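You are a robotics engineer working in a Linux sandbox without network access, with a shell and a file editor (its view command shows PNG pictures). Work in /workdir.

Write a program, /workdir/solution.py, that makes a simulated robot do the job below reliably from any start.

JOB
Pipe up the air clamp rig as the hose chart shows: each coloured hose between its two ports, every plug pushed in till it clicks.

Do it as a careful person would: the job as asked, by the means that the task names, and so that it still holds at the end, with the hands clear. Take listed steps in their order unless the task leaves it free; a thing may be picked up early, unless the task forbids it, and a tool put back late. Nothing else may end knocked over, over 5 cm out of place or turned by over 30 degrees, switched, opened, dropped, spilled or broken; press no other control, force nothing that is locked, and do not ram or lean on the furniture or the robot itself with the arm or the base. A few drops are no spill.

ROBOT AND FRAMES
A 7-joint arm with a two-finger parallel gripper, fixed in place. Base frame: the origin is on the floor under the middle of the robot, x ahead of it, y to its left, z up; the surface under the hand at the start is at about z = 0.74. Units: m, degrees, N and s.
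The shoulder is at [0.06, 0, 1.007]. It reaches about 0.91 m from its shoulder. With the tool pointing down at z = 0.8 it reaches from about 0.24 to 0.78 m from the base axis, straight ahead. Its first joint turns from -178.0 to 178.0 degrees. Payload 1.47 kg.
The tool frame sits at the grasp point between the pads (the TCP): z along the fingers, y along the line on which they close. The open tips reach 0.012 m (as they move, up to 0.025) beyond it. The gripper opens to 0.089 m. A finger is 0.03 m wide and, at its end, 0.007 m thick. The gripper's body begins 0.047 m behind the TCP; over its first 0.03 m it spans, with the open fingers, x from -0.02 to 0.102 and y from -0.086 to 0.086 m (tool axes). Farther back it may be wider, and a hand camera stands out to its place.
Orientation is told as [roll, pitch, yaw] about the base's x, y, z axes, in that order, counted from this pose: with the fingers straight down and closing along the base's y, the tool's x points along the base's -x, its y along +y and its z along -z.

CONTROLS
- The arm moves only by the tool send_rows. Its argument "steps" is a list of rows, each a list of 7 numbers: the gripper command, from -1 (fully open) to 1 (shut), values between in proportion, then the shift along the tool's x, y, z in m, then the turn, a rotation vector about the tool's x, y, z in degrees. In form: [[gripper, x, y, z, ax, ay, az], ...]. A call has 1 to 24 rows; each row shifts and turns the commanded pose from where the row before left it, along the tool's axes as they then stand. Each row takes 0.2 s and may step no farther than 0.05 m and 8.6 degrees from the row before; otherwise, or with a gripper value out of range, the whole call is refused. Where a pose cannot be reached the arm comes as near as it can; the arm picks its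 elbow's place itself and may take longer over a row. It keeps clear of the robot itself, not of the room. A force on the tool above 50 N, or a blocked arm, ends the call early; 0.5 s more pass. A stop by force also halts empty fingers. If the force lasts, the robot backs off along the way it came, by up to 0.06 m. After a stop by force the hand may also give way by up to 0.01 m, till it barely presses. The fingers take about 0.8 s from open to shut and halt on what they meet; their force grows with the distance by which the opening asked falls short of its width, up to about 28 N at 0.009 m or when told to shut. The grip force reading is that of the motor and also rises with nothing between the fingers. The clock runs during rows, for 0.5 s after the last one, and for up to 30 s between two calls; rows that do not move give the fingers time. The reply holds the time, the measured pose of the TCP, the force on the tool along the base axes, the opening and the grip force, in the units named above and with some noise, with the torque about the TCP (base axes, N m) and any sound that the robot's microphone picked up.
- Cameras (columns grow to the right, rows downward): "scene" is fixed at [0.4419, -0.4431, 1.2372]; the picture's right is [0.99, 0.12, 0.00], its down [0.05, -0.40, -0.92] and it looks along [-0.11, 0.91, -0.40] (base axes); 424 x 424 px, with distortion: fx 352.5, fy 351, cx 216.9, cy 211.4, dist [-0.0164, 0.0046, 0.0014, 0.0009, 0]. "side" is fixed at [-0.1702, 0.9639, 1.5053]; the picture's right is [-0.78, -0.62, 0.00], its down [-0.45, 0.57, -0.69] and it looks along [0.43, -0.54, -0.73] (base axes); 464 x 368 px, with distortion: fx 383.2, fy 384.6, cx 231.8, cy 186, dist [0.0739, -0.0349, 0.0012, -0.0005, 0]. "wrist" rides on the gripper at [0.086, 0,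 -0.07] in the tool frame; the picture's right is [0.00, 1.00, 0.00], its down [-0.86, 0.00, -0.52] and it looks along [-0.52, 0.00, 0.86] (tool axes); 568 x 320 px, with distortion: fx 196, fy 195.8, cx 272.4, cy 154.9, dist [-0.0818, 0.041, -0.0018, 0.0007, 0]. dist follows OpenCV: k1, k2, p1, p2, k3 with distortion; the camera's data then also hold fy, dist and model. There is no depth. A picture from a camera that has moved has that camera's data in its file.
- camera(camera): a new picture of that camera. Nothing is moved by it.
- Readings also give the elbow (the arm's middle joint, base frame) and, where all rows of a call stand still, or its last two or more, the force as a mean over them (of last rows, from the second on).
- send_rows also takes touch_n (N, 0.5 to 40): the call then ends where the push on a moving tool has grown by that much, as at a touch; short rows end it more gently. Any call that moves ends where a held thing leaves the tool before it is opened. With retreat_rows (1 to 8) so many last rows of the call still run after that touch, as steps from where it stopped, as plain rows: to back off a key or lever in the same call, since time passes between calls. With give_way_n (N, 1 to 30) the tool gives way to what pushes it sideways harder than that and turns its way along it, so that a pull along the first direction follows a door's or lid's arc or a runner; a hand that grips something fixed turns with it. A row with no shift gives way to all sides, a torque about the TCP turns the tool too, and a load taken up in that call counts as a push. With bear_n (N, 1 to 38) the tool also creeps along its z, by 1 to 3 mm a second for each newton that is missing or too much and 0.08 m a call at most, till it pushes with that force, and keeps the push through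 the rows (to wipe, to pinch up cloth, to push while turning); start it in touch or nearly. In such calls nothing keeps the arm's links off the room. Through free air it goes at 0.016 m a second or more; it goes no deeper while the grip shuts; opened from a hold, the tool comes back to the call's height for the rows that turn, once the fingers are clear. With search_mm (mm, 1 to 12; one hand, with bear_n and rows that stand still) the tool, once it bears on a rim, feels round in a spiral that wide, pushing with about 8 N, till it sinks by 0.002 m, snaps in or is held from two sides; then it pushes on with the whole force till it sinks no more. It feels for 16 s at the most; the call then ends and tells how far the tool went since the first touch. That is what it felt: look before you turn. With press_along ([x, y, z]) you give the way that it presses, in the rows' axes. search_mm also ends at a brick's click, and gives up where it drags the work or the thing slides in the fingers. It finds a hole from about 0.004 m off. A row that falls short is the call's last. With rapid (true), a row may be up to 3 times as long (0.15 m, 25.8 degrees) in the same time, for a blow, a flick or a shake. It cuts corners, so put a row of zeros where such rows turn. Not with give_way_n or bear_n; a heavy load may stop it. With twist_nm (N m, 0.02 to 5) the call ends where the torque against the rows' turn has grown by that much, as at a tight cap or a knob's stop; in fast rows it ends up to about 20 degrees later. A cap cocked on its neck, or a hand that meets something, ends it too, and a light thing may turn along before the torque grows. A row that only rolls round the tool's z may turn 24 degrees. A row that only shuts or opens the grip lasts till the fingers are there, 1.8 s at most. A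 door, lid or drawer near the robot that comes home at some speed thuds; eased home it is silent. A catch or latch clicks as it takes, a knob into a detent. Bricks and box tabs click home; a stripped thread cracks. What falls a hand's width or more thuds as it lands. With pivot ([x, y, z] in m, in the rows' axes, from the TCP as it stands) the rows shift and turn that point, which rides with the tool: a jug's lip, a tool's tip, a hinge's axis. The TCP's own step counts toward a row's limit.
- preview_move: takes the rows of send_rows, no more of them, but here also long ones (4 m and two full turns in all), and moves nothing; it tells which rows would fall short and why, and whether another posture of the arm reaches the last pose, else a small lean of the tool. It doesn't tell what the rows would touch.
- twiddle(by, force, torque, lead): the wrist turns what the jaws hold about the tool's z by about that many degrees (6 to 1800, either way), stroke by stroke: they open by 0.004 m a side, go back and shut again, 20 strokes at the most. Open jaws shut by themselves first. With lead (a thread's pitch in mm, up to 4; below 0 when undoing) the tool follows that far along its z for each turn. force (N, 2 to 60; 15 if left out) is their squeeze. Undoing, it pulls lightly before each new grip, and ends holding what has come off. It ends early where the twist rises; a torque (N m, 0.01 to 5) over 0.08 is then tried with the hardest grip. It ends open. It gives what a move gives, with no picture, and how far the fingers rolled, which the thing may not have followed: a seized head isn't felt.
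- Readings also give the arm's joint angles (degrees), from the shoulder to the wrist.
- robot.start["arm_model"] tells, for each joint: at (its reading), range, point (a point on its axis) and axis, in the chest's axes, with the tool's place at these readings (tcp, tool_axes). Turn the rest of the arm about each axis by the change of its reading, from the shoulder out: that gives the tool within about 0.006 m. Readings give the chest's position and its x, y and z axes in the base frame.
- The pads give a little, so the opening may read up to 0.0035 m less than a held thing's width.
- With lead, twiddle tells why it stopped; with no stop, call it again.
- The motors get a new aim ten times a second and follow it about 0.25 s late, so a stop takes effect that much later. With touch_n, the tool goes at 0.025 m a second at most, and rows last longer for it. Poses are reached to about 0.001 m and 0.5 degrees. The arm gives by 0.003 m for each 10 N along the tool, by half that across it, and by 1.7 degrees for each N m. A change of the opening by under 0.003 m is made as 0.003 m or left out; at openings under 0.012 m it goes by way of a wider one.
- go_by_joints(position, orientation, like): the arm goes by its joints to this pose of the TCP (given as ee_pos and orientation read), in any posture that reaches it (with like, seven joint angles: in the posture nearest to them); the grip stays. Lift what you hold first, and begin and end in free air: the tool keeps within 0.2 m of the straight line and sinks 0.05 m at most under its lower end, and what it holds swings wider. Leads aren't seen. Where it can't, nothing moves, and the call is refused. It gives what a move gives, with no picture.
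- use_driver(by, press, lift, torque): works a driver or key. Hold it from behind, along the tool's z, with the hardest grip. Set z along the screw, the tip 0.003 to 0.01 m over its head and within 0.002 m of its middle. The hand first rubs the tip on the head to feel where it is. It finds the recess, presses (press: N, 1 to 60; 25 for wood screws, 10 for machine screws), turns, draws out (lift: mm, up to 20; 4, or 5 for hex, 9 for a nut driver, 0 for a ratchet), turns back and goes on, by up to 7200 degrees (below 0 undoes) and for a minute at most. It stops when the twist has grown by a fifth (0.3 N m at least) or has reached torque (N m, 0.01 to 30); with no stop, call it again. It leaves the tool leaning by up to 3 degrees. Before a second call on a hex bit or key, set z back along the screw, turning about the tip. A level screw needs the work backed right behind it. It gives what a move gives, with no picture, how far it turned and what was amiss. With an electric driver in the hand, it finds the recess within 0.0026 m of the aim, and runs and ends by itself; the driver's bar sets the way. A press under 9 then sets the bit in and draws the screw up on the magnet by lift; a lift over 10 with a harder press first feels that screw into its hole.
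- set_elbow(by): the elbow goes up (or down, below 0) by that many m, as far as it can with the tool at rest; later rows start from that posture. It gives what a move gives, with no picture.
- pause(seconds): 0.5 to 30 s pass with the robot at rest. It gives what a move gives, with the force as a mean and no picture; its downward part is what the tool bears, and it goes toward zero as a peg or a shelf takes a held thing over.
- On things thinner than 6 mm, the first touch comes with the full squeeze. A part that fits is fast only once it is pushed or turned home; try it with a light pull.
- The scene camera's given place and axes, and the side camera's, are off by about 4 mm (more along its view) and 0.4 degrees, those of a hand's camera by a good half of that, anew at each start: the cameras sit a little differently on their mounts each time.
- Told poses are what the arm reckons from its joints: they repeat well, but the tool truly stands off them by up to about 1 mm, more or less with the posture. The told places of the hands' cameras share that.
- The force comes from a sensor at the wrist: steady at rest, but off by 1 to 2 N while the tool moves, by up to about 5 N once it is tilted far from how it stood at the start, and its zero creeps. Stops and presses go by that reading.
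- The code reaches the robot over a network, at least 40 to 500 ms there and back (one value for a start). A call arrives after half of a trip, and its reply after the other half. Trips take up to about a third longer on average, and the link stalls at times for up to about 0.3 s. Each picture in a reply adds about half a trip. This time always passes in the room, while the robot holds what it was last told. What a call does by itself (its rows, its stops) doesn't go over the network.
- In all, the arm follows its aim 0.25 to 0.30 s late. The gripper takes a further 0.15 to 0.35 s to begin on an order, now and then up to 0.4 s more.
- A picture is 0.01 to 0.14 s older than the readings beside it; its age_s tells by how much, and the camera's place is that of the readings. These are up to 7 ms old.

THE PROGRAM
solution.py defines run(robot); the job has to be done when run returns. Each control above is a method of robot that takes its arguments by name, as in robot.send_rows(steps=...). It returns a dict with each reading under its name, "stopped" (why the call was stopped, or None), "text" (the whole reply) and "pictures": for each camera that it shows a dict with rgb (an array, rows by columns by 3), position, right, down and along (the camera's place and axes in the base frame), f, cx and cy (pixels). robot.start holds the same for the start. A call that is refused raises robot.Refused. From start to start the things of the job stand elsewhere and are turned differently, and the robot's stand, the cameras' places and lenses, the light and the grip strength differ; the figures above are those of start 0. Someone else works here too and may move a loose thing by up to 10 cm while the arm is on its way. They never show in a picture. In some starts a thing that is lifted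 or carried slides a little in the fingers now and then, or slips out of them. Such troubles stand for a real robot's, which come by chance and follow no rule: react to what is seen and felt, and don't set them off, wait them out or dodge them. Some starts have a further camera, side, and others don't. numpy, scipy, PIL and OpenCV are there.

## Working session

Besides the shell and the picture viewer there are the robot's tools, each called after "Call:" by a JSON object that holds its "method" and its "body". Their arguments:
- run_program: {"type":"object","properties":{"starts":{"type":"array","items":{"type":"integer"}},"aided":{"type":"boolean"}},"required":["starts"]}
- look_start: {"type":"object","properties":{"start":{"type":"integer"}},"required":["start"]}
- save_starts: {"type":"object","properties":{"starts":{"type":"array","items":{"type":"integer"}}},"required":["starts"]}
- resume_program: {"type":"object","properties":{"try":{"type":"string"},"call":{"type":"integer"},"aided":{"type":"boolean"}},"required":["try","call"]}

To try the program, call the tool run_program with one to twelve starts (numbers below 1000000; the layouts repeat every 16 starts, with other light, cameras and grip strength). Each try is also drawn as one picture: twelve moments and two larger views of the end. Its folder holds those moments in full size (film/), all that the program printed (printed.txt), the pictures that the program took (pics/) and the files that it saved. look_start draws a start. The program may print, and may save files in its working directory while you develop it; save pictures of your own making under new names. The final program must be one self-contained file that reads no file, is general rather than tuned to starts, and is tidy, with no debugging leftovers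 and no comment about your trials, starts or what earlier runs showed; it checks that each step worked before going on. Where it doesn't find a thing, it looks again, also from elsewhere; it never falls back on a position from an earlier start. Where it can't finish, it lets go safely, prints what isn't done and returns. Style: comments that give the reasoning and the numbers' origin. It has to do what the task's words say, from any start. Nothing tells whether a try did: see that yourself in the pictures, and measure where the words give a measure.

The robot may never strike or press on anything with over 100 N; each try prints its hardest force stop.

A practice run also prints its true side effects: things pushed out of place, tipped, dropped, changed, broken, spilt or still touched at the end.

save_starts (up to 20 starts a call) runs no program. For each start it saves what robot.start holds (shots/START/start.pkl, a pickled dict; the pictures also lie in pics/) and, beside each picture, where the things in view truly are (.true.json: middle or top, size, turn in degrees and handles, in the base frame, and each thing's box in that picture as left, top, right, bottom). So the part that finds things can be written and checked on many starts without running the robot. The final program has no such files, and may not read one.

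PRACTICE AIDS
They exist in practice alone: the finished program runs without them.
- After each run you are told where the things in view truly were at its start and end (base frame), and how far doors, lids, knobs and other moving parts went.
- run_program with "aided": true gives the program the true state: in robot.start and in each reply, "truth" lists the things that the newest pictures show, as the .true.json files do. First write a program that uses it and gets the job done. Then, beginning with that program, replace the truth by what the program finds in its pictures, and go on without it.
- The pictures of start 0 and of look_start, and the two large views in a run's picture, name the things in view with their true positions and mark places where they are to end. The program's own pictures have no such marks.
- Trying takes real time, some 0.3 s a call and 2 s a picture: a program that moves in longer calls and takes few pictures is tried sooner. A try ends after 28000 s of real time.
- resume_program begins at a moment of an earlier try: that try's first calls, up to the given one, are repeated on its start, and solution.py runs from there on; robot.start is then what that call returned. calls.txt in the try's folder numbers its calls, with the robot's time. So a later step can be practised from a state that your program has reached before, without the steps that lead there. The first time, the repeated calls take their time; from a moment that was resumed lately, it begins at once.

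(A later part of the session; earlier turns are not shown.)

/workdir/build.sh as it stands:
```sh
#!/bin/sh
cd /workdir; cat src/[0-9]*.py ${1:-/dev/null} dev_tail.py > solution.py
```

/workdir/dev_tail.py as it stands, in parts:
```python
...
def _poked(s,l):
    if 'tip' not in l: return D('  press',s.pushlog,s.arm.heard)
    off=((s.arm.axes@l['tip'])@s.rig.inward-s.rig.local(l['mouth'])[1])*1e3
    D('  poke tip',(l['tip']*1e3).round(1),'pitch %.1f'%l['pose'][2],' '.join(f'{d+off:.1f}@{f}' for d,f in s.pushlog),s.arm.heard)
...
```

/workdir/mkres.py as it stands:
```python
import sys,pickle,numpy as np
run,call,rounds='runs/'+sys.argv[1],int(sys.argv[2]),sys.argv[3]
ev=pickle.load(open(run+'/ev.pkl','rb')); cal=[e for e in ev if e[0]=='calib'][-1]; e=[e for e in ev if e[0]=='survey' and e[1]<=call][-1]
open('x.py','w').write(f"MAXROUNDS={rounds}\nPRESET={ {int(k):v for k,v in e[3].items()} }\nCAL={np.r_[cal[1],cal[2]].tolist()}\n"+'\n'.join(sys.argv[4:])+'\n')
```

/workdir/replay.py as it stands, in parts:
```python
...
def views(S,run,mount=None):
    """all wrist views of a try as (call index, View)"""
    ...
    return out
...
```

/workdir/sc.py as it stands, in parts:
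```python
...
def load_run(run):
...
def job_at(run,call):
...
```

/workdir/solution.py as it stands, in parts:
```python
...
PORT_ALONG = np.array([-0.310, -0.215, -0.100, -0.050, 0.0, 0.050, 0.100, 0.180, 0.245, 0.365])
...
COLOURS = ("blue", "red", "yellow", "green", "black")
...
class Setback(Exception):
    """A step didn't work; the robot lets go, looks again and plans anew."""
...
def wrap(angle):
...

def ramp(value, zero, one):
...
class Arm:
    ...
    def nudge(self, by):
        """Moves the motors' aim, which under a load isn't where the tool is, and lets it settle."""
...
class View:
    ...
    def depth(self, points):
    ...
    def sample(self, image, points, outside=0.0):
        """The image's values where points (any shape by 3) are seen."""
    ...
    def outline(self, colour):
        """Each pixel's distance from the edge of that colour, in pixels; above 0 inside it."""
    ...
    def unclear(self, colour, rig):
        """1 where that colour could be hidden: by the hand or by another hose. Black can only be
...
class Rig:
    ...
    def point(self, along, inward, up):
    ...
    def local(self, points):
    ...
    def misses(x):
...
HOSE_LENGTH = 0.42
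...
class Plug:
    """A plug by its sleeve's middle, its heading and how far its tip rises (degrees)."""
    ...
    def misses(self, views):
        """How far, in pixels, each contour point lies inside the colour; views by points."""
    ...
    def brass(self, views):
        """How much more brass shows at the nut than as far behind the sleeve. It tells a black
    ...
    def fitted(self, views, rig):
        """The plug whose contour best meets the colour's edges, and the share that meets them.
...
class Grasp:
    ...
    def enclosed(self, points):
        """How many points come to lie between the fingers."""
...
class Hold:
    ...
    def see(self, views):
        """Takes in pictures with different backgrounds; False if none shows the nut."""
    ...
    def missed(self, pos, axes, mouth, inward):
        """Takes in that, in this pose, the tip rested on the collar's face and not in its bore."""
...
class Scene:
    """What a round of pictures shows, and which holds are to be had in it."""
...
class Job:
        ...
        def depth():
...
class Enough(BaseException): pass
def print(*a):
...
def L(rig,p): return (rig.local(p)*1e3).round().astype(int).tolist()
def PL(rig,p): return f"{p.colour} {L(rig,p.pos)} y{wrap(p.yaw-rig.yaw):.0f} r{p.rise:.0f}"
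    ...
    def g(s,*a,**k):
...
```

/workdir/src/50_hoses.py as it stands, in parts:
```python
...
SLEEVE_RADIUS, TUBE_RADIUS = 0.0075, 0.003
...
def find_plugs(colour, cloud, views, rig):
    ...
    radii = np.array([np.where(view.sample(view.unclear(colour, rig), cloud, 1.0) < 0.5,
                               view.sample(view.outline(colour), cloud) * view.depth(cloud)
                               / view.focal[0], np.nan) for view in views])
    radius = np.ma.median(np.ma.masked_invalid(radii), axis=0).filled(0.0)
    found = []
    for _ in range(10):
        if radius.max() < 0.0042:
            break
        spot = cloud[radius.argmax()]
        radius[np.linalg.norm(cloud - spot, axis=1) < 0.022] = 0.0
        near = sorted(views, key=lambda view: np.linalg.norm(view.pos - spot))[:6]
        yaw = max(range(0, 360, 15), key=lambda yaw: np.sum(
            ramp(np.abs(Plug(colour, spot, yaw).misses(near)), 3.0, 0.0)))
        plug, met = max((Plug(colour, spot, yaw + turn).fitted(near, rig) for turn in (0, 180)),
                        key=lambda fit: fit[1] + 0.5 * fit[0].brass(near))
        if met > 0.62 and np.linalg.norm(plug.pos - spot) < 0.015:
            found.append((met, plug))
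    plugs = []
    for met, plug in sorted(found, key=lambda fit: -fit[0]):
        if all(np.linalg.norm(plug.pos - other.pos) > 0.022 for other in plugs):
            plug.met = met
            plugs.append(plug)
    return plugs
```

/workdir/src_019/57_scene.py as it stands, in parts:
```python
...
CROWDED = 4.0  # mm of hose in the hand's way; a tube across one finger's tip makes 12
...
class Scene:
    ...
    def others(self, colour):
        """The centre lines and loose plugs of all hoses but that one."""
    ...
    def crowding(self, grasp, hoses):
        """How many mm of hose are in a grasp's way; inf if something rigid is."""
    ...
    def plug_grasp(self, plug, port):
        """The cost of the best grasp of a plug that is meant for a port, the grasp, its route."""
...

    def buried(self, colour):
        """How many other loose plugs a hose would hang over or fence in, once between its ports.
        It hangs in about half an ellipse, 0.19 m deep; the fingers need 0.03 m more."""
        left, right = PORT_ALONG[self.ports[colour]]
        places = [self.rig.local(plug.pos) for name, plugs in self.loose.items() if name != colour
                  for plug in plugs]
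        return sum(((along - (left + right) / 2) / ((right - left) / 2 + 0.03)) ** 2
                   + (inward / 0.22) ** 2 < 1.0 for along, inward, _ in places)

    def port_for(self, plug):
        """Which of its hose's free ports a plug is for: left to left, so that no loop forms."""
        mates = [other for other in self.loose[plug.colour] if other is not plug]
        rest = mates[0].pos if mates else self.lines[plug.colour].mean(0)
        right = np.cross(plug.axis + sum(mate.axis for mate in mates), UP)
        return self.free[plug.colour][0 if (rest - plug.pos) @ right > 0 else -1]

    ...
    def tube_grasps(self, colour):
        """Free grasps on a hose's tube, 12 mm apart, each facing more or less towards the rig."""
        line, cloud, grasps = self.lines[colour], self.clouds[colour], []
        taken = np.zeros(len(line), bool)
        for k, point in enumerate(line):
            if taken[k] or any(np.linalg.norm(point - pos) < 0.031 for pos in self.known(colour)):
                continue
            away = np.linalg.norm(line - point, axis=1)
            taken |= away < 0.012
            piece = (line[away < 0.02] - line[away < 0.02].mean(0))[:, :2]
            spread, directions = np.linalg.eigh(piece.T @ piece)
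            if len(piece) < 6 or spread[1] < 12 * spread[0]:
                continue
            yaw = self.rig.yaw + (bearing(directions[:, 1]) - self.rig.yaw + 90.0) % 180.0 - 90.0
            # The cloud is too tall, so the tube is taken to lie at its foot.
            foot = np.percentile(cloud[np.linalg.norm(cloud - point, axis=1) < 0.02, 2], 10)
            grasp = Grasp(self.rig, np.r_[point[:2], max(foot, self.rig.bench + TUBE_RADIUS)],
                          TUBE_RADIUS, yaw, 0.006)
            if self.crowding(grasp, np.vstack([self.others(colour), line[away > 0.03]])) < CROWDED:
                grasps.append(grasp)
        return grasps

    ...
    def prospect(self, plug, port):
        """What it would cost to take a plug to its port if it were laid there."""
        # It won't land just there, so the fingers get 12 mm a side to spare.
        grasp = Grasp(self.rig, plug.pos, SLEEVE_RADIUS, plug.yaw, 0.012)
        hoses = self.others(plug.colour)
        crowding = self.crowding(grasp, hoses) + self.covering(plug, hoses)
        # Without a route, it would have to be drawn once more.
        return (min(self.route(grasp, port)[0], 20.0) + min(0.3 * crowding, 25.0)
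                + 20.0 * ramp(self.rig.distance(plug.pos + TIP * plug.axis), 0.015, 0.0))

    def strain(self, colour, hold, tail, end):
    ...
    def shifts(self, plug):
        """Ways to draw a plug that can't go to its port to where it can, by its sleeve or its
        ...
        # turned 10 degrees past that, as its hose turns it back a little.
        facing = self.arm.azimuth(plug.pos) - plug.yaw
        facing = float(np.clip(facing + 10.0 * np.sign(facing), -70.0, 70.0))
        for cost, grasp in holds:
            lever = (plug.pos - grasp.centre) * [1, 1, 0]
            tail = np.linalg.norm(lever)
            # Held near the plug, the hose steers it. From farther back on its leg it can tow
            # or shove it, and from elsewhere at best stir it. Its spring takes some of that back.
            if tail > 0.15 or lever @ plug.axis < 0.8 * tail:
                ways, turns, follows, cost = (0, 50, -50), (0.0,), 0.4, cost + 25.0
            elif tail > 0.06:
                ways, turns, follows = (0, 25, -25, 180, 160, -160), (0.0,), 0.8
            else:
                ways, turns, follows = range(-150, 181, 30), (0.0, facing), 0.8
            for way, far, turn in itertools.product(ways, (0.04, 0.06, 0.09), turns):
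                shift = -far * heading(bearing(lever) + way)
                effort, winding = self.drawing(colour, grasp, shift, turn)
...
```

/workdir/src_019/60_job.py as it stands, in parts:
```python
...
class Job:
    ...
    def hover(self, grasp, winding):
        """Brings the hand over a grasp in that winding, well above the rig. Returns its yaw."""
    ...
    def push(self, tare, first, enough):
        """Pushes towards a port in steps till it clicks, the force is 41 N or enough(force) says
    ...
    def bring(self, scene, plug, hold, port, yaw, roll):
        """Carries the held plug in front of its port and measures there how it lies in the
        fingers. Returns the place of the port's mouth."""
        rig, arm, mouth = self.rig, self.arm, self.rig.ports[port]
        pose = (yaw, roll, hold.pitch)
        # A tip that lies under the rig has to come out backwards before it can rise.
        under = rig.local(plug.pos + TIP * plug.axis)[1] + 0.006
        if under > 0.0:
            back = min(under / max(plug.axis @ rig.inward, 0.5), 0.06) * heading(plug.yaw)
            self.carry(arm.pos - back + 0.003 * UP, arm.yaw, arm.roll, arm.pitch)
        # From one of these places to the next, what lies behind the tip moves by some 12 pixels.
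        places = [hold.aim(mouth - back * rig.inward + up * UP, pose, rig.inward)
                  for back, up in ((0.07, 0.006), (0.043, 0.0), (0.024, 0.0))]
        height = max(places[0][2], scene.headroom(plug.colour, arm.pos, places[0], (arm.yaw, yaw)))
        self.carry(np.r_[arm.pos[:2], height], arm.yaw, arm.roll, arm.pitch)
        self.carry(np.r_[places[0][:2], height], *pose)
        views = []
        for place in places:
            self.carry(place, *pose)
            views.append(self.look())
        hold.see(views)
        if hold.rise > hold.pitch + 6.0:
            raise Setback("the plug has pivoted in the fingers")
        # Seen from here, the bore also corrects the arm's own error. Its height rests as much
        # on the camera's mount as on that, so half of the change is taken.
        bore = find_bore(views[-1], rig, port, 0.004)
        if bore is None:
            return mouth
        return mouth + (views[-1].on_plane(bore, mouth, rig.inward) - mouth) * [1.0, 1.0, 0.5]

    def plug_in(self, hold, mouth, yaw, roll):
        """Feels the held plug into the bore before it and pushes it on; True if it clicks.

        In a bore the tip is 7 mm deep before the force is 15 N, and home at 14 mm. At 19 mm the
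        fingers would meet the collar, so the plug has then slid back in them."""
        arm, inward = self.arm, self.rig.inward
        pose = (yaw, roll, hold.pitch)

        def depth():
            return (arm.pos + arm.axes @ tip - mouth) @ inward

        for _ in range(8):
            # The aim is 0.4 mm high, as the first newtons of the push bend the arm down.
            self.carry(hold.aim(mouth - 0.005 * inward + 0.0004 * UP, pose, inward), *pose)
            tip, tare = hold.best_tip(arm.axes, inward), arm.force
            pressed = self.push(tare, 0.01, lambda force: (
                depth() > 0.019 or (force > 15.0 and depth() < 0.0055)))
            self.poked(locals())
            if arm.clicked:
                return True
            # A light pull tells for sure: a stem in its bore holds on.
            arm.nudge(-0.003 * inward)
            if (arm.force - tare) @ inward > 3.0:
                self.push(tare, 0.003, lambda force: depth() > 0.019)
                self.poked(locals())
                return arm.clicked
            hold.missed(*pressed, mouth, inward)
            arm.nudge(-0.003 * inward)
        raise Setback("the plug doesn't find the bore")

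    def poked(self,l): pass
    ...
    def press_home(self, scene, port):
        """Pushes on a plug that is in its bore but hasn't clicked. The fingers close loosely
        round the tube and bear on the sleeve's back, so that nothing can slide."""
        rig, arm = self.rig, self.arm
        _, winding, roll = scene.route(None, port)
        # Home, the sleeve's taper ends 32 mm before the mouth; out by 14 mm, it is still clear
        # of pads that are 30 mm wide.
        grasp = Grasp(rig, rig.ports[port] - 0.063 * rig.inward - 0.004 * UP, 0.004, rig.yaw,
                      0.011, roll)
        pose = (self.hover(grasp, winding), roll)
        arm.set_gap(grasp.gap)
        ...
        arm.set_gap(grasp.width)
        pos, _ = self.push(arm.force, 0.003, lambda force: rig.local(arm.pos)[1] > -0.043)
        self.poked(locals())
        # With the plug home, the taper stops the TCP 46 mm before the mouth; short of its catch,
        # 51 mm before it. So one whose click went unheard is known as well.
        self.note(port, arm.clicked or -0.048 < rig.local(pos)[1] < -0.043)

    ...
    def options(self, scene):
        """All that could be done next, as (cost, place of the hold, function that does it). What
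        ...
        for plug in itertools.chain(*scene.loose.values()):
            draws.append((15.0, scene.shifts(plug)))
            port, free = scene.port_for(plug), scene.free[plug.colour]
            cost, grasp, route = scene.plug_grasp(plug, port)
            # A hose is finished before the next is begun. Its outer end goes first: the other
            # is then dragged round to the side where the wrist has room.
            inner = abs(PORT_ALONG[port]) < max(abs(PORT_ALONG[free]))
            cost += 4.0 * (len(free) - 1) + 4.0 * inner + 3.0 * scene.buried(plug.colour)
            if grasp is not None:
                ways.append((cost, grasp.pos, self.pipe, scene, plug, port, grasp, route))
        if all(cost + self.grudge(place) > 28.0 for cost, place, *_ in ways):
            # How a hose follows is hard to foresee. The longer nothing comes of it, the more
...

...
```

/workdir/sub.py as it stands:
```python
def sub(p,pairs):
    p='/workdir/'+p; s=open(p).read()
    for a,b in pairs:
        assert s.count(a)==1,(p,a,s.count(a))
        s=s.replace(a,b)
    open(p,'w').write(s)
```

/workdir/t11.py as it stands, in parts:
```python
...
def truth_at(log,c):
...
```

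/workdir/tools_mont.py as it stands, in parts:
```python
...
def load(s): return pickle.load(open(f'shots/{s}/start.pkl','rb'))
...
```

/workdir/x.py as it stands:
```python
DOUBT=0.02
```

View /workdir/v/a.png

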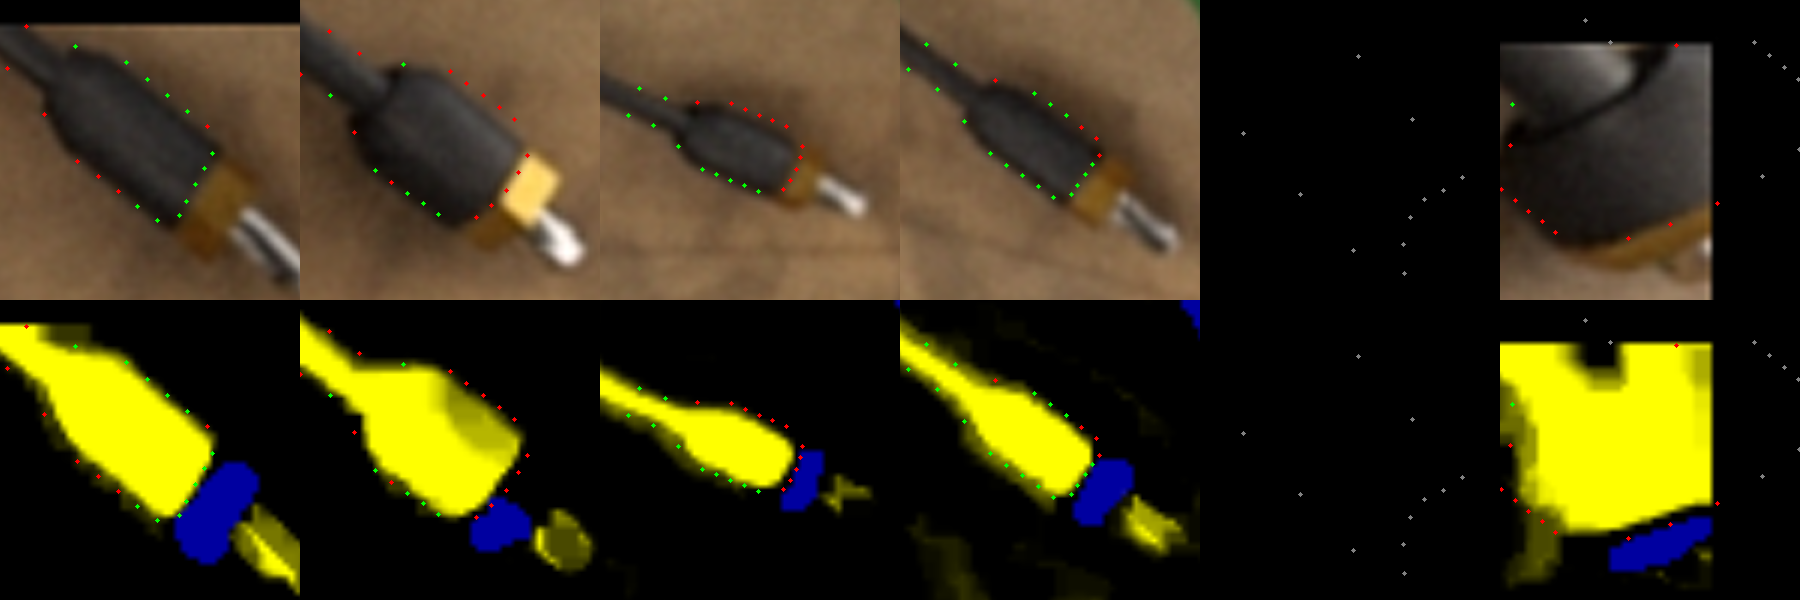

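```bash
cd /workdir && cat > t25.py <<'E'
# cache clouds of surveys
import sys,pickle,numpy as np,re,os
import solution as S, sc
from t11 import truth_at
out=[]
for run in sys.argv[1:]:
    ev,rig,mount,R=sc.load_run('runs/'+run); lines=[l for l in open('runs/'+run+'/dbg.txt') if 'SURVEY' in l]
    last=None
    for k,(e,l) in enumerate(zip([e for e in ev if e[0]=='survey'],lines)):
        key=re.sub(r'\d\b','',l.split('cpu')[1])
        if len(e[3])==10 or e[2]>10: continue
        if 'MISSING []' in l and k%3: continue
        S.find_plugs=lambda *a:[]
        job,scene=sc.job_at('runs/'+run,e[1])
        tr={}
        for c in range(e[1]-20,e[1]+1):
            for t in truth_at(R.log,c): tr[t[0],tuple(np.round(t[1],2))]=t
        out.append((run,e[1],{c:v.astype(np.float32) for c,v in scene.clouds.items()},list(tr.values())))
    sc.load_run.cache_clear()
pickle.dump(out,open('clouds_%s.pkl'%sys.argv[1],'wb')); print(len(out))
E
(OMP_NUM_THREADS=1 python t25.py 013_start0 013_start14 013_start9 019_start19 019_start21 & OMP_NUM_THREADS=1 python t25.py 019_start23 019_start24 019_start28 019_start29 ; wait)
```

```text
32
39
```

```bash
cd /workdir && cat > t26.py <<'E'
import sys,pickle,numpy as np,time,collections
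import solution as S, sc
def variant(pick,refit):
  def find_plugs(colour, cloud, views, rig):
    if not len(cloud): return []
    radii = np.array([np.where(view.sample(view.unclear(colour, rig), cloud, 1.0) < 0.5,
                               view.sample(view.outline(colour), cloud) * view.depth(cloud)/ view.focal[0], np.nan) for view in views])
    radius = np.ma.median(np.ma.masked_invalid(radii), axis=0).filled(0.0)
    found = []
    for _ in range(10):
        if radius.max() < 0.0042: break
        k=radius.argmax(); spot = cloud[k]
        radius[np.linalg.norm(cloud - spot, axis=1) < 0.022] = 0.0
        order=np.argsort([np.linalg.norm(view.pos - spot)+pick*np.isnan(r) for view,r in zip(views,radii[:,k])])
        near=[views[i] for i in order[:6]]
        yaw = max(range(0, 360, 15), key=lambda yaw: np.sum(S.ramp(np.abs(S.Plug(colour, spot, yaw).misses(near)), 3.0, 0.0)))
        plug, met = max((S.Plug(colour, spot, yaw + turn).fitted(near, rig) for turn in (0, 180)), key=lambda fit: fit[1]+0.5*fit[0].brass(near))
        if refit and met>0.4: plug,met=plug.fitted(near,rig)
        if met > 0.62 and np.linalg.norm(plug.pos - spot) < 0.015: found.append((met, plug))
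    plugs = []
    for met, plug in sorted(found, key=lambda fit: -fit[0]):
        if all(np.linalg.norm(plug.pos - other.pos) > 0.022 for other in plugs): plug.met = met; plugs.append(plug)
    return plugs
  return find_plugs
V={'old':variant(0,0),'refit':variant(0,1),'pick':variant(1,0),'both':variant(1,1)}
st=collections.defaultdict(collections.Counter); last=None
for run,call,clouds,truth in pickle.load(open(sys.argv[1],'rb')):
    if run!=last: sc.load_run.cache_clear(); last=run
    S.carve=lambda *a:{c:v.astype(float) for c,v in clouds.items()}; S.find_plugs=lambda *a:[]
    job,s0=sc.job_at('runs/'+run,call); msg=[]
    for name,f in V.items():
        S.find_plugs=f; t=time.process_time(); s=S.Scene(s0.views,job.rig,job.arm,job.chart,job.filled); st[name]['t']+=time.process_time()-t
        for c in S.COLOURS:
            st[name]['miss']+=len(s.free[c])-len(s.loose[c])
            if len(s.free[c])>len(s.loose[c]): msg.append((name,c))
            for p in s.loose[c]:
                q=min([t for t in truth if t[0]==c],key=lambda t:np.linalg.norm(t[1]-p.pos))
                ok=np.linalg.norm(q[1]-p.pos)<0.006 and abs(S.wrap(q[2]-p.yaw))<8; st[name]['ok' if ok else 'bad']+=1; st[name]['met']+=p.met
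                if not ok: msg.append((name,'BAD',S.PL(job.rig,p),round(float(np.linalg.norm(q[1]-p.pos)*1e3)),round(S.wrap(q[2]-p.yaw)),round(float(p.met),2)))
    if msg: print(run,call,msg)
for k,v in st.items(): print(k,{a:round(float(b)) for a,b in v.items()})
E
(OMP_NUM_THREADS=1 python t26.py clouds_013_start0.pkl > o1.txt 2>&1 & OMP_NUM_THREADS=1 python t26.py clouds_019_start23.pkl > o2.txt 2>&1; wait); cat o1.txt o2.txt | tr -d "'" | cut -c1-250
```

```text
013_start0 673 [(old, blue), (refit, blue), (pick, blue), (both, blue)]
013_start9 57 [(old, black), (refit, black), (pick, black), (both, black)]
013_start9 110 [(old, black), (refit, black), (pick, black), (both, black)]
013_start9 162 [(old, black), (refit, black), (pick, black), (both, black)]
013_start9 220 [(old, BAD, red [-103, -172, 8] y5 r3, 1, -8, 0.92), (old, black), (refit, BAD, red [-103, -172, 8] y5 r2, 1, -8, 0.92), (refit, black), (pick, black), (both, black)]
013_start9 279 [(old, black), (refit, black), (pick, black), (both, black)]
013_start9 333 [(old, black), (refit, black), (pick, black), (both, black)]
013_start9 392 [(old, black), (refit, black), (pick, black), (both, black)]
013_start9 425 [(old, black), (refit, black), (pick, black), (both, black)]
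013_start9 460 [(old, black), (refit, black), (pick, black), (both, black)]
013_start9 496 [(old, black), (refit, black), (pick, black), (both, black)]
013_start9 550 [(old, black), (refit, black), (pick, black), (both, black)]
013_start9 585 [(old, black), (refit, black), (pick, black), (both, black)]
013_start9 643 [(old, black), (refit, black), (pick, black), (both, black)]
old {t: 76, miss: 14, ok: 160, met: 153, bad: 1}
refit {t: 52, miss: 14, ok: 160, met: 153, bad: 1}
pick {t: 44, miss: 14, ok: 161, met: 152}
both {t: 51, miss: 14, ok: 161, met: 153}
019_start24 107 [(old, blue), (refit, blue), (pick, blue), (both, blue)]
019_start24 211 [(old, blue), (refit, blue), (pick, blue), (both, blue)]
019_start24 572 [(old, blue), (refit, blue), (pick, blue), (both, blue)]
019_start28 327 [(old, red), (refit, red), (pick, red), (both, red)]
019_start28 385 [(old, red), (refit, red), (pick, red), (both, red)]
019_start28 459 [(old, red), (refit, red), (pick, red), (both, red)]
019_start28 588 [(old, red), (refit, red), (pick, red), (both, red)]
old {t: 65, miss: 7, ok: 137, met: 130}
refit {t: 46, miss: 7, ok: 137, met: 129}
pick {t: 39, miss: 7, ok: 137, met: 128}
both {t: 45, miss: 7, ok: 137, met: 128}
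```

```bash
cd /workdir && python - <<'E'
from sub import sub
sub('src/50_hoses.py',[
('''        spot = cloud[radius.argmax()]
        radius[np.linalg.norm(cloud - spot, axis=1) < 0.022] = 0.0
        near = sorted(views, key=lambda view: np.linalg.norm(view.pos - spot))[:6]
''','''        spot, hidden = cloud[radius.argmax()], np.isnan(radii[:, radius.argmax()])
        radius[np.linalg.norm(cloud - spot, axis=1) < 0.022] = 0.0
        away = np.linalg.norm([view.pos - spot for view in views], axis=1)
        near = [views[k] for k in np.lexsort((away, hidden))[:6]]
'''),
('''        plug, met = max((Plug(colour, spot, yaw + turn).fitted(near, rig) for turn in (0, 180)),
                        key=lambda fit: fit[1] + 0.5 * fit[0].brass(near))
''','''        plug, _ = max((Plug(colour, spot, yaw + turn).fitted(near, rig) for turn in (0, 180)),
                      key=lambda fit: fit[1] + 0.5 * fit[0].brass(near))
        plug, met = plug.fitted(near, rig)
'''),
('''            plug.met = met
''',''),
])
sub('src/57_scene.py',[
('''    def buried(self, colour):
        """How many other loose plugs a hose would hang over or fence in, once between its ports.
        It hangs in about half an ellipse, 0.19 m deep; the fingers need 0.03 m more."""
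        left, right = PORT_ALONG[self.ports[colour]]
        places = [self.rig.local(plug.pos) for name, plugs in self.loose.items() if name != colour
                  for plug in plugs]
        return sum(((along - (left + right) / 2) / ((right - left) / 2 + 0.03)) ** 2
                   + (inward / 0.22) ** 2 < 1.0 for along, inward, _ in places)
''','''    def arched(self, colour, pos, margin):
        """Whether a place is within a margin of the arch that a hose makes between its ports,
        which is about half an ellipse, 0.19 m deep."""
        left, right = PORT_ALONG[self.ports[colour]]
        along, inward, _ = self.rig.local(pos)
        return np.hypot((along - (left + right) / 2) / ((right - left) / 2 + margin),
                        inward / (0.19 + margin)) < 1.0

    def fences(self, plug, port):
        """The cost of finished arches that have a plug inside and its port outside. If its hose
        runs under one, it would be wound round it."""
        return 10.0 * sum(self.arched(colour, plug.pos, 0.0) and not left < port < right
                          for colour, (left, right) in self.ports.items() if not self.free[colour])

    def mates(self, plug):
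        return [other for other in self.loose[plug.colour] if other is not plug]

    def aftermath(self, plug, port):
        """The cost of what taking a plug to a port leaves for later: other hoses' plugs under
        its arch, and its own hose's other plug wherever that is dragged."""
        rig, colour = self.rig, plug.colour
        cost = 4.0 * (len(self.free[colour]) - 1) + 3.0 * sum(
            self.arched(colour, other.pos, 0.03) for name in COLOURS if name != colour
            for other in self.loose[name])
        for mate in self.mates(plug):
            # The slack U is 75 mm wide, and friction holds it anywhere from nearly shut to 210 mm
            # wide. The wider it is, the farther out its end lies and the more that points outward.
            last = sum(self.ports[colour]) - port
            side, along = np.sign(last - port), PORT_ALONG[port]
            width = np.clip(0.03 + 0.8 * side * (rig.local(mate.pos)[0] - along), 0.02, 0.21)
            pos = rig.point(along + side * width, -max(0.03, 0.6 * width - 0.01), SLEEVE_RADIUS)
            then = self.prospect(Plug(colour, pos, rig.yaw - 370.0 * side * (width - 0.075)), last)
            cost += 0.5 * then + 10.0 * (width < 0.04)
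        return cost
'''),
('''        mates = [other for other in self.loose[plug.colour] if other is not plug]
        rest =''','''        mates = self.mates(plug)
        rest ='''),
('''            if self.crowding(grasp, np.vstack([self.others(colour), line[away > 0.03]])) < CROWDED:
                grasps.append(grasp)
''','''            # The raised leg that leaves a seated plug can't be drawn anywhere.
            anchored = foot > self.rig.bench + 0.008 and any(
                np.all(np.abs(self.rig.axes @ (point - end)) < [0.045, 0.17, 1.0])
                for end in self.ends[colour])
            hoses = np.vstack([self.others(colour), line[away > 0.03]])
            if not (anchored or grasp.enclosed(hoses)) and self.crowding(grasp, hoses) < CROWDED:
                grasps.append(grasp)
'''),
('''        return (min(self.route(grasp, port)[0], 20.0) + min(0.3 * crowding, 25.0)
                + 20.0''','''        return (min(self.route(grasp, port)[0], 20.0) + min(0.3 * crowding, 25.0)
                + self.fences(plug, port)
                + 20.0'''),
('''            if tail > 0.15 or''','''            if tail > 0.18 or'''),
])
sub('src/60_job.py',[
('''        hold.see(views)
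''','''        if not hold.see(views):
            raise Setback("the plug's nut doesn't show in front of the fingers")
'''),
('''            draws.append((15.0, scene.shifts(plug)))
            port, free = scene.port_for(plug), scene.free[plug.colour]
            cost, grasp, route = scene.plug_grasp(plug, port)
            # A hose is finished before the next is begun. Its outer end goes first: the other
            # is then dragged round to the side where the wrist has room.
            inner = abs(PORT_ALONG[port]) < max(abs(PORT_ALONG[free]))
            cost += 4.0 * (len(free) - 1) + 4.0 * inner + 3.0 * scene.buried(plug.colour)
            if grasp is not None:
                ways.append((cost, grasp.pos, self.pipe, scene, plug, port, grasp, route))
''','''            port = scene.port_for(plug)
            later = scene.aftermath(plug, port)
            draws.append((later + 15.0, scene.shifts(plug)))
            cost, grasp, route = scene.plug_grasp(plug, port)
            if grasp is not None:
                ways.append((later + cost + scene.fences(plug, port), grasp.pos, self.pipe,
                             scene, plug, port, grasp, route))
'''),
('''        In a bore the tip is 7 mm deep before the force is 15 N, and home at 14 mm. At 19 mm the
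        fingers would meet the collar, so the plug has then slid back in them."""''',
'''        In a bore the tip is 7 mm deep before the force is 15 N, and home at 14 mm. Past 17 mm
        the plug is sliding back in the fingers, which would soon meet the collar."""'''),
('''        def depth():
            return (arm.pos + arm.axes @ tip - mouth) @ inward

        for _ in range(8):''','''        def depth():
            return (arm.pos + arm.axes @ tip - mouth) @ inward

        for _ in range(10):'''),
('''                depth() > 0.019 or (force > 15.0 and depth() < 0.0055)))
            self.poked(locals())
            if arm.clicked:
                return True
            # A light pull tells for sure: a stem in its bore holds on.
            arm.nudge(-0.003 * inward)
            if (arm.force - tare) @ inward > 3.0:
                self.push(tare, 0.003, lambda force: depth() > 0.019)
                self.poked(locals())
                return arm.clicked
            hold.missed(*pressed, mouth, inward)
            arm.nudge(-0.003 * inward)
        raise Setback("the plug doesn't find the bore")
''','''                depth() > 0.017 or (force > 15.0 and depth() < 0.0055)))
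            self.poked(locals())
            if arm.clicked or depth() > 0.015:
                return arm.clicked
            if depth() < 0.0055:
                # A stem that has jammed early in its bore holds on against a light pull.
                arm.nudge(-0.003 * inward)
                if (arm.force - tare) @ inward < 3.0:
                    hold.missed(*pressed, mouth, inward)
                    arm.nudge(-0.003 * inward)
                    continue
            # With the load off, the wrist has straightened, and the stem goes in more easily.
            self.push(tare, 0.003, lambda force: depth() > 0.017)
            self.poked(locals())
            return arm.clicked
        raise Setback("the plug doesn't find the bore")
'''),
])
E
./build.sh; cat > t27.py <<'E'
import sys,pickle,numpy as np,time
import solution as S, sc
def show(job,scene,n=2):
    o=sorted(job.options(scene),key=lambda o:o[0]); rig=job.rig; seen=[]; out=[]
    for c,p,f in o:
        if any(np.allclose(p,q) for q in seen): continue
        seen.append(p)
        if len(seen)>n: break
        if f.func.__name__=='pipe': out.append('%.0f pipe %s>%d'%(c,S.PL(rig,f.args[1]),f.args[2]))
        elif f.func.__name__=='draw': g,sh,tu,w=f.args; out.append('%.0f draw %s %s t%d'%(c,S.L(rig,g.centre),(rig.axes@sh*1e3).round().astype(int).tolist()[:2],tu))
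    return ' | '.join(out).replace(', ',',')
for a in sys.argv[1:]:
    run,calls=a.split(':')
    for call in calls.split(','):
        job,scene=sc.job_at('runs/'+run,int(call)); print(run[4:],call,''.join(map(str,job.filled)),show(job,scene,3))
    sc.load_run.cache_clear()
E
(python t27.py 019_start21:158,284,391,447,657,1094 019_start24:331,572,628,837 > o1.txt 2>&1 & python t27.py 019_start19:386,495,550,799 019_start28:60,327,459,503,677 019_start29:290,775 > o2.txt 2>&1; wait); cat o1.txt o2.txt
```

```text
start21 158 12 8 pipe green [136,-91,6] y-47 r-1>5 | 10 pipe yellow [-35,-53,7] y-20 r1>4 | 11 pipe black [344,-179,7] y-13 r-2>9
start21 284 1275 5 pipe black [344,-179,7] y-15 r-4>9 | 9 pipe black [253,-160,7] y-11 r-0>6 | 14 pipe yellow [-35,-53,7] y-20 r0>4
start21 391 127596 22 pipe yellow [-35,-53,7] y-20 r1>4 | 33 pipe red [-1,-133,6] y-10 r-1>3 | 72 pipe red [-92,-118,6] y-10 r-0>0
start21 447 1275964 35 draw [-110,-212,3] [46,77] t0 | 36 draw [-113,-227,3] [46,77] t0 | 37 draw [-116,-241,3] [46,77] t0
start21 657 127596430 47 draw [-12,-193,6] [-32,-24] t0 | 56 draw [59,-197,3] [-20,-35] t0 | 63 draw [36,-213,3] [-24,-32] t0
start21 1094 127596430 55 draw [55,-199,3] [-23,-33] t0 | 62 draw [45,-207,3] [-24,-32] t0 | 84 draw [-14,-188,6] [-89,-12] t0
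start24 331 75 5 pipe black [380,-73,7] y3 r-1>9 | 8 pipe red [-123,-148,7] y-27 r-1>3 | 8 pipe red [-204,-106,7] y-27 r-0>0
start24 572 750369 23 pipe yellow [-30,-132,6] y37 r-1>4 | 60 pipe blue [-318,-64,8] y-32 r-0>2 | 69 pipe yellow [43,-76,7] y36 r-0>8
start24 628 7503694 30 draw [-341,-99,3] [-22,-34] t0 | 30 draw [-347,-111,3] [-21,-34] t0 | 31 draw [-356,-125,3] [-21,-34] t0
start24 837 750369421 39 draw [-10,-196,12] [-31,-25] t0 | 44 draw [61,-194,3] [-19,-35] t0 | 56 draw [50,-206,3] [-21,-34] t0
start19 386 967845 9 pipe red [-107,-50,7] y12 r1>3 | 9 pipe red [-197,-69,6] y12 r1>0 | 15 pipe blue [-251,-15,7] y5 r2>2
start19 495 9678453 4 pipe red [-191,-67,7] y25 r0>0 | 11 pipe blue [-251,-15,8] y5 r2>2 | 36 pipe blue [-342,-24,7] y5 r1>1
start19 550 96784531 42 draw [-124,-193,3] [31,-26] t0 | 45 draw [-211,-202,6] [-16,-37] t0 | 51 draw [-114,-206,3] [31,-25] t0
start19 799 967845310 21 draw [-174,-87,3] [17,-36] t0 | 22 draw [-169,-100,3] [38,-82] t0 | 22 draw [-162,-117,3] [25,-55] t0
start28 60  5 pipe green [122,-61,7] y-16 r1>5 | 8 pipe green [210,-86,7] y-16 r0>7 | 10 pipe blue [-286,-161,7] y33 r0>2
start28 327 75968 7 pipe yellow [12,-54,7] y36 r-1>4 | 7 pipe blue [-286,-162,7] y33 r0>2 | 23 pipe red [120,-174,8] y-43 r-8>0
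start28 459 7596814 21 draw [-178,-70,3] [20,-35] t-15 | 22 draw [-168,-86,3] [20,-35] t0 | 23 draw [-162,-98,3] [20,-35] t0
start28 503 7596814 20 draw [-172,-79,3] [20,-35] t-15 | 23 draw [-163,-97,3] [7,-90] t0 | 23 draw [-155,-112,3] [6,-90] t0
start28 677 75968142 28 draw [14,-172,6] [-71,-55] t0 | 29 draw [8,-184,6] [-71,-55] t0 | 29 draw [1,-196,3] [-71,-55] t0
start29 290 9675 11 pipe red [-182,-74,6] y-33 r1>3 | 22 pipe yellow [-48,-65,7] y-11 r-1>4 | 38 pipe blue [-416,-95,7] y-30 r-1>1
start29 775 967543021 49 draw [55,-199,3] [-21,-34] t0 | 60 draw [44,-209,3] [-23,-32] t0 | 94 draw [-12,-196,6] [-39,-7] t0
```

```bash
cd /workdir && python - <<'E'
from sub import sub
sub('src/57_scene.py',[
('''        """Whether a place is within a margin of the arch that a hose makes between its ports,
        which is about half an ellipse, 0.19 m deep."""
        left, right = PORT_ALONG[self.ports[colour]]
        along, inward, _ = self.rig.local(pos)
        return np.hypot((along - (left + right) / 2) / ((right - left) / 2 + margin),
                        inward / (0.19 + margin)) < 1.0

    def fences(self, plug, port):
        """The cost of finished arches that have a plug inside and its port outside. If its hose
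        runs under one, it would be wound round it."""
        return 10.0 * sum(self.arched(colour, plug.pos, 0.0) and not left < port < right
                          for colour, (left, right) in self.ports.items() if not self.free[colour])
''','''        """Whether a place is inside the arch that a hose makes between its ports, widened by a
        margin. The arch is taken as two straight legs and a half circle."""
        left, right = PORT_ALONG[self.ports[colour]]
        radius = (right - left) / 2
        legs = (HOSE_LENGTH - np.pi * radius) / 2 + 0.033  # the plugs stand out by 33 mm
        along, inward, _ = self.rig.local(pos)
        return np.hypot(along - left - radius, max(-inward - legs, 0.0)) < radius + margin

    def fenced(self, colour, plug, port):
        """Whether that arch has a plug inside and its port outside. If the plug's hose runs under
        the arch, it would be wound round it."""
        left, right = self.ports[colour]
        return self.arched(colour, plug.pos, 0.0) and not left < port < right

    def fences(self, plug, port):
        return 10.0 * sum(self.fenced(name, plug, port) for name in COLOURS if not self.free[name])
'''),
('''        cost = 4.0 * (len(self.free[colour]) - 1) + 3.0 * sum(
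            self.arched(colour, other.pos, 0.03) for name in COLOURS if name != colour
            for other in self.loose[name])
''','''        cost = 4.0 * (len(self.free[colour]) - 1)  # a hose is finished before the next is begun
        for other in (other for name in COLOURS if name != colour for other in self.loose[name]):
            # The fingers need 30 mm beside a plug.
            under = self.arched(colour, other.pos, 0.03) > self.arched(colour, other.pos, -0.03)
            cost += 6.0 * (under or self.fenced(colour, other, self.port_for(other)))
'''),
('''cost += 0.5 * then + 10.0 * (width < 0.04)''','''cost += then + 10.0 * (width < 0.04)'''),
])
E
./build.sh; cat > t28.py <<'E'
import sys,pickle,numpy as np,time
import solution as S, sc
for a in sys.argv[1:]:
    run,calls=a.split(':')
    for call in calls.split(','):
        job,scene=sc.job_at('runs/'+run,int(call)); print(run[4:],call,''.join(map(str,job.filled)),end=' ')
        o=[]
        for c in S.COLOURS:
            for p in scene.loose[c]:
                port=scene.port_for(p); g=scene.plug_grasp(p,port)[0]; af=scene.aftermath(p,port); f=scene.fences(p,port)
                o.append((g+af+f,'%s%s>%d %.0f+%.0f+%.0f'%(c[:3],str(S.L(job.rig,p.pos)[:2]+[round(S.wrap(p.yaw-job.rig.yaw))]).replace(' ',''),port,g,af,f)))
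        print(' | '.join(x for _,x in sorted(o)))
    sc.load_run.cache_clear()
E
(python t28.py 019_start21:50,158,391 019_start24:50,572 019_start23:60 013_start0:60 > o1.txt 2>&1 & python t28.py 019_start19:60,386 019_start28:60,200 019_start29:60,290 013_start14:60 > o2.txt 2>&1; wait); cat o1.txt o2.txt
```

```text
start21 50  blu[-263,-32,-4]>1 0+10+0 | blu[-172,-36,-2]>2 0+11+0 | red[-92,-118,-10]>0 1+10+0 | gre[136,-91,-47]>5 0+11+0 | yel[-35,-53,-20]>4 0+17+0 | bla[344,-179,-14]>9 0+17+0 | yel[35,-73,-12]>8 1+19+0 | gre[186,-128,-34]>7 1+21+0 | red[-1,-133,-10]>3 1+24+0 | bla[253,-161,-11]>6 1+25+0
start21 158 12 gre[136,-91,-47]>5 0+11+0 | yel[-35,-53,-20]>4 0+17+0 | bla[344,-179,-13]>9 0+17+0 | yel[35,-73,-12]>8 1+20+0 | gre[186,-129,-34]>7 1+21+0 | bla[253,-161,-11]>6 1+25+0 | red[-1,-133,-10]>3 1+59+0 | red[-92,-118,-10]>0 63+22+0
start21 391 127596 yel[-35,-53,-20]>4 1+45+0 | red[-1,-133,-10]>3 1+59+0 | red[-92,-118,-10]>0 64+13+0 | yel[35,-73,-11]>8 73+20+0
start24 50  red[-204,-106,-28]>0 1+10+0 | bla[381,-76,8]>9 0+11+0 | red[-122,-148,-28]>3 0+12+0 | gre[82,-174,3]>5 1+11+0 | gre[181,-170,-3]>7 0+15+0 | yel[44,-76,36]>8 0+18+0 | yel[-30,-132,37]>4 2+17+0 | bla[290,-92,10]>6 1+19+0 | blu[-319,-63,-32]>2 0+22+0 | blu[-396,-13,-31]>1 inf+61+0
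start24 572 750369 yel[-30,-132,37]>4 1+39+0 | blu[-318,-64,-32]>2 56+4+0 | yel[43,-76,36]>8 62+11+0
start23 60  yel[-57,-97,-33]>4 0+11+0 | blu[-171,-210,5]>2 0+11+0 | gre[90,-75,-8]>5 0+11+0 | yel[20,-148,-33]>8 1+12+0 | red[-273,-26,-27]>0 3+10+0 | gre[189,-103,-12]>7 3+12+0 | red[-191,-68,-27]>3 0+18+0 | bla[249,-182,-23]>9 1+36+0 | blu[-262,-218,5]>1 46+11+0 | bla[164,-143,-25]>6 124+13+0
start0 60  gre[80,-41,32]>5 2+5+0 | yel[-14,-90,-35]>8 1+12+0 | bla[232,-22,-1]>6 1+19+0 | bla[305,-13,5]>9 3+21+0 | red[-226,-68,-9]>0 1+26+0 | blu[-333,-59,-11]>2 0+29+0 | yel[-90,-38,-34]>4 1+46+0 | red[-134,-82,-9]>3 45+19+0 | blu[-424,-42,-11]>1 inf+67+0 | gre[158,9,33]>7 inf+6+0
start19 60  red[-197,-69,12]>0 1+10+0 | yel[-31,-79,-16]>4 0+11+0 | gre[122,-168,-31]>5 0+11+0 | bla[370,-142,13]>9 0+11+0 | red[-107,-51,12]>3 0+12+0 | yel[58,-111,-17]>8 1+12+0 | gre[194,-187,-25]>7 1+16+0 | bla[280,-163,12]>6 1+19+0 | blu[-251,-15,6]>2 1+22+0 | blu[-342,-24,5]>1 1+61+0
start19 386 967845 red[-197,-69,12]>0 2+4+0 | red[-107,-50,12]>3 1+6+0 | blu[-251,-15,5]>2 2+23+0 | blu[-342,-24,4]>1 2+62+0
start28 60  gre[122,-61,-16]>5 0+5+0 | gre[210,-86,-16]>7 1+10+0 | bla[412,-43,-20]>9 2+11+0 | yel[-43,-57,-4]>8 1+12+0 | blu[-286,-161,33]>2 0+16+0 | red[-86,-210,22]>0 3+16+0 | bla[324,-17,-17]>6 3+19+0 | red[-11,-182,28]>3 2+44+0 | yel[-135,-50,-3]>4 0+46+0 | blu[-363,-211,33]>1 0+55+0
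start28 200 75 bla[411,-43,-18]>9 1+4+0 | yel[-43,-57,-4]>8 2+13+0 | bla[323,-16,-17]>6 3+13+0 | blu[-287,-162,33]>2 1+17+0 | red[-86,-210,22]>0 4+16+0 | yel[-135,-50,-3]>4 1+39+0 | red[-11,-181,29]>3 1+44+0 | blu[-364,-211,34]>1 0+56+0
start29 60  bla[362,-89,-23]>9 1+5+0 | yel[-49,-66,-11]>4 0+11+0 | yel[42,-82,-10]>8 1+12+0 | bla[276,-55,-21]>6 1+13+0 | red[-259,-24,-33]>0 4+10+0 | red[-182,-74,-33]>3 0+16+0 | gre[91,-145,16]>7 0+18+0 | gre[3,-170,17]>5 5+23+0 | blu[-416,-94,-32]>1 3+55+0 | blu[-339,-144,-33]>2 61+32+0
start29 290 9675 red[-182,-74,-33]>3 0+16+0 | yel[-48,-65,-11]>4 1+39+0 | blu[-416,-95,-30]>1 3+56+0 | yel[41,-83,-11]>8 70+20+0 | blu[-339,-144,-33]>2 79+39+0 | red[-259,-24,-33]>0 inf+10+0
start14 60  bla[425,-38,21]>9 0+5+0 | gre[158,-28,13]>7 0+6+0 | yel[10,-116,7]>8 1+6+0 | gre[69,-49,13]>5 2+5+0 | red[-274,-78,7]>0 1+10+0 | bla[341,-74,23]>6 1+13+0 | red[-183,-66,8]>3 0+18+0 | blu[-290,-194,-30]>2 0+22+0 | yel[-82,-128,7]>4 0+40+0 | blu[-370,-148,-28]>1 0+61+0
```

```bash
cd /workdir && python - <<'E'
from sub import sub
sub('src/60_job.py',[
('''                      0.011, roll)
        pose = (self.hover(grasp, winding), roll)''','''                      0.011, roll, PITCH)
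        pose = (self.hover(grasp, winding), roll, grasp.pitch)'''),
('''        pos, _ = self.push(arm.force, 0.003, lambda force: rig.local(arm.pos)[1] > -0.043)
''','''        lever = grasp.centre - grasp.pos
        pos, _ = self.push(arm.force, 0.003, lambda force: rig.local(arm.pos + lever)[1] > -0.043)
'''),
('''-0.048 < rig.local(pos)[1] < -0.043''','''-0.049 < rig.local(pos + lever)[1] < -0.043'''),
])
E
python mkres.py 019_start24 331 9 'PITCH=0.0' 'def _w(s):
    global PITCH
    s.rig=s.find_rig(); s.calibrate(); s.chart=s.find_chart(); s.arm.set_gap(0.024); scene=s.survey()
    for port in (5,7):
        for PITCH in (0.0,-20.0,-30.0):
            D("PITCH",PITCH,port,scene.route(None,port))
            try: s.press_home(scene,port)
            except Setback as e: D("setback",e)
            D(s.arm.reply["joint angles"],s.arm.pitch)
            s.let_go()
Job.work=_w'; ./build.sh x.py; grep -n "press" dev_tail.py | head; sed -i "s/    if 'tip' not in l: return D('  press',s.pushlog,s.arm.heard)/    if 'tip' not in l: return D('  press',' '.join(f\"{d+l['lever']@s.rig.inward*1e3:.1f}@{f}\" for d,f in s.pushlog),s.arm.heard)/" dev_tail.py; ./build.sh x.py
```

```text
74:    if 'tip' not in l: return D('  press',s.pushlog,s.arm.heard)
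```

Call:
{"method": "resume_program", "body": {"try": "019_start24", "call": 331, "aided": true}}

```text
start 24: the program ran to its end; ended at 779 s after 168 calls; force stops 0; side effects: none; picture: runs/020_start24/film.png
truly, at the start (base frame, m): blue air hose middle [0.06, 0.709, 0.744]; blue hose plug middle [0.167, 0.778, 0.747], turned -78.0 degrees; blue hose plug middle [0.186, 0.688, 0.747], turned -78.0 degrees; red air hose middle [0.138, 0.498, 0.744]; red hose plug middle [0.237, 0.577, 0.747], turned -73.0 degrees; red hose plug middle [0.264, 0.49, 0.747], turned -72.0 degrees; yellow air hose middle [0.364, 0.318, 0.744]; yellow hose plug middle [0.336, 0.441, 0.747], turned -9.0 degrees; yellow hose plug middle [0.427, 0.429, 0.747], turned -9.0 degrees; green air hose middle [0.343, 0.212, 0.746]; green hose plug middle [0.389, 0.33, 0.748], turned -42.0 degrees; green hose plug middle [0.462, 0.262, 0.747], turned -49.0 degrees; black air hose middle [0.564, 0.118, 0.744]; black hose plug middle [0.594, 0.241, 0.747], turned -35.0 degrees; black hose plug middle [0.67, 0.189, 0.747], turned -35.0 degrees
truly, at the end (base frame, m): blue air hose middle [0.06, 0.709, 0.744]; blue hose plug middle [0.167, 0.778, 0.747], turned -78.0 degrees; blue hose plug middle [0.186, 0.688, 0.747], turned -78.0 degrees; red air hose middle [0.138, 0.498, 0.744]; red hose plug middle [0.237, 0.577, 0.747], turned -73.0 degrees; red hose plug middle [0.264, 0.49, 0.747], turned -72.0 degrees; yellow air hose middle [0.364, 0.318, 0.744]; yellow hose plug middle [0.336, 0.441, 0.747], turned -9.0 degrees; yellow hose plug middle [0.427, 0.429, 0.747], turned -9.0 degrees; green air hose middle [0.442, 0.337, 0.767]; green hose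 plug middle [0.478, 0.464, 0.785], turned -45.0 degrees; green hose plug middle [0.57, 0.372, 0.785], turned -46.0 degrees; black air hose middle [0.56, 0.14, 0.744]; black hose plug middle [0.595, 0.273, 0.747], turned -32.0 degrees; black hose plug middle [0.672, 0.192, 0.747], turned -39.0 degrees; hose chart middle [0.589, 0.698, 0.873], turned -44.0 degrees
clicks 5 pokes 0 real 450
```

```bash
cd /workdir; grep -v SURVEY runs/020_start24/dbg.txt | cut -c1-330 | sed 's/(-\?[0-9]*,-\?[0-9]*)//g'
```

```text
[21] PITCH 0.0 5 (0.19635072041822127, 0, 0.0)
[43]   press -59.8@1 -56.8@1 -54.1@1 -50.9@0 -47.7@0 -47.3@6 -47.1@11 -47.0@16 -46.8@22 -46.6@25 -46.4@30 -46.3@36 -46.2@36 -46.1@37 -46.0@37 
[43] >> The green hose has clicked into VALVE D.
[43] [44.3, 36.7, 4.9, 93.5, -3.7, 54.4, -174.7] 4.40006007807886
[46] PITCH -20.0 5 (0.19635072041822127, 0, 0.0)
[69]   press -60.6@0 -57.6@0 -54.0@0 -51.5@0 -48.4@0 -46.7@4 -46.8@8 -46.6@13 -46.4@19 -46.2@21 -46.2@27 -46.0@32 -45.9@37 -45.7@36 -45.6@35 -45.5@35 
[69] >> The green hose has clicked into VALVE D.
[69] [36.8, 27.5, 11.2, 117.2, -16.0, 20.8, -164.9] -15.700090933756211
[72] PITCH -30.0 5 (0.19635072041822127, 0, 0.0)
[96]   press -60.6@0 -57.2@0 -54.1@-0 -51.2@-0 -49.0@1 -48.4@8 -47.6@11 -47.4@13 -47.1@19 -46.9@25 -46.6@31 -46.4@34 -46.4@38 -46.2@38 -46.1@38 -46.1@38 
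[96] >> The green hose has clicked into VALVE D.
[96] [42.0, 25.9, 3.3, 125.5, -25.0, 3.0, -156.1] -25.900137158439275
[99] PITCH 0.0 7 (0.5, -1, 0.0)
[125]   press -59.8@-0 -57.3@-0 -53.7@-0 -50.9@-0 -47.7@0 -47.2@5 -47.0@12 -46.7@16 -46.8@20 -46.7@26 -46.5@30 -46.2@34 -46.1@38 -46.0@37 -46.0@37 -45.9@37 
[125] >> The green hose has clicked into EJECTOR 3.
[125] [40.5, 38.5, -5.9, 90.4, 3.6, 56.0, 169.0] 4.8000072766684525
[128] PITCH -20.0 7 (6.586053320019014e-30, -1, 0.0)
[141]   press -58.7@-0 -56.6@-0 -53.3@0 -50.2@-0 -47.6@-0 -44.2@2 
[141] >> The green hose has clicked into EJECTOR 3.
[141] [37.9, 27.0, -2.1, 119.2, 15.4, 14.9, 157.0] -19.6
[144] PITCH -30.0 7 (6.586053320019014e-30, -1, 0.0)
[164]   press -60.0@-0 -56.7@-0 -54.3@-0 -50.8@-0 -48.5@2 -48.3@8 -48.3@14 -48.1@19 -47.9@23 -47.8@27 -47.6@32 -47.3@36 -43.4@37 -21.8@4 
[164] setback no click at EJECTOR 3
[164] [37.8, 27.7, 1.2, 119.5, 35.0, 3.8, 139.3] -29.700600919903792
[167] >> All hoses are piped up as the chart shows.
```

```bash
cd /workdir && python - <<'E'
from sub import sub
sub('src/60_job.py',[
('''                      0.011, roll, PITCH)
        pose = (self.hover(grasp, winding), roll, grasp.pitch)''','''                      0.011, roll)
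        pose = (self.hover(grasp, winding), roll)'''),
('''        lever = grasp.centre - grasp.pos
        pos, _ = self.push(arm.force, 0.003, lambda force: rig.local(arm.pos + lever)[1] > -0.043)
''','''        pos, _ = self.push(arm.force, 0.003, lambda force: rig.local(arm.pos)[1] > -0.043)
'''),
('''-0.049 < rig.local(pos + lever)[1] < -0.043''','''-0.048 < rig.local(pos)[1] < -0.043'''),
])
sub('dev_tail.py',[("{d+l['lever']@s.rig.inward*1e3:.1f}","{d:.1f}")])
E
echo 'MAXROUNDS=45' > x.py; ./build.sh x.py; python -c "import solution"
```

```text
(no output)
```

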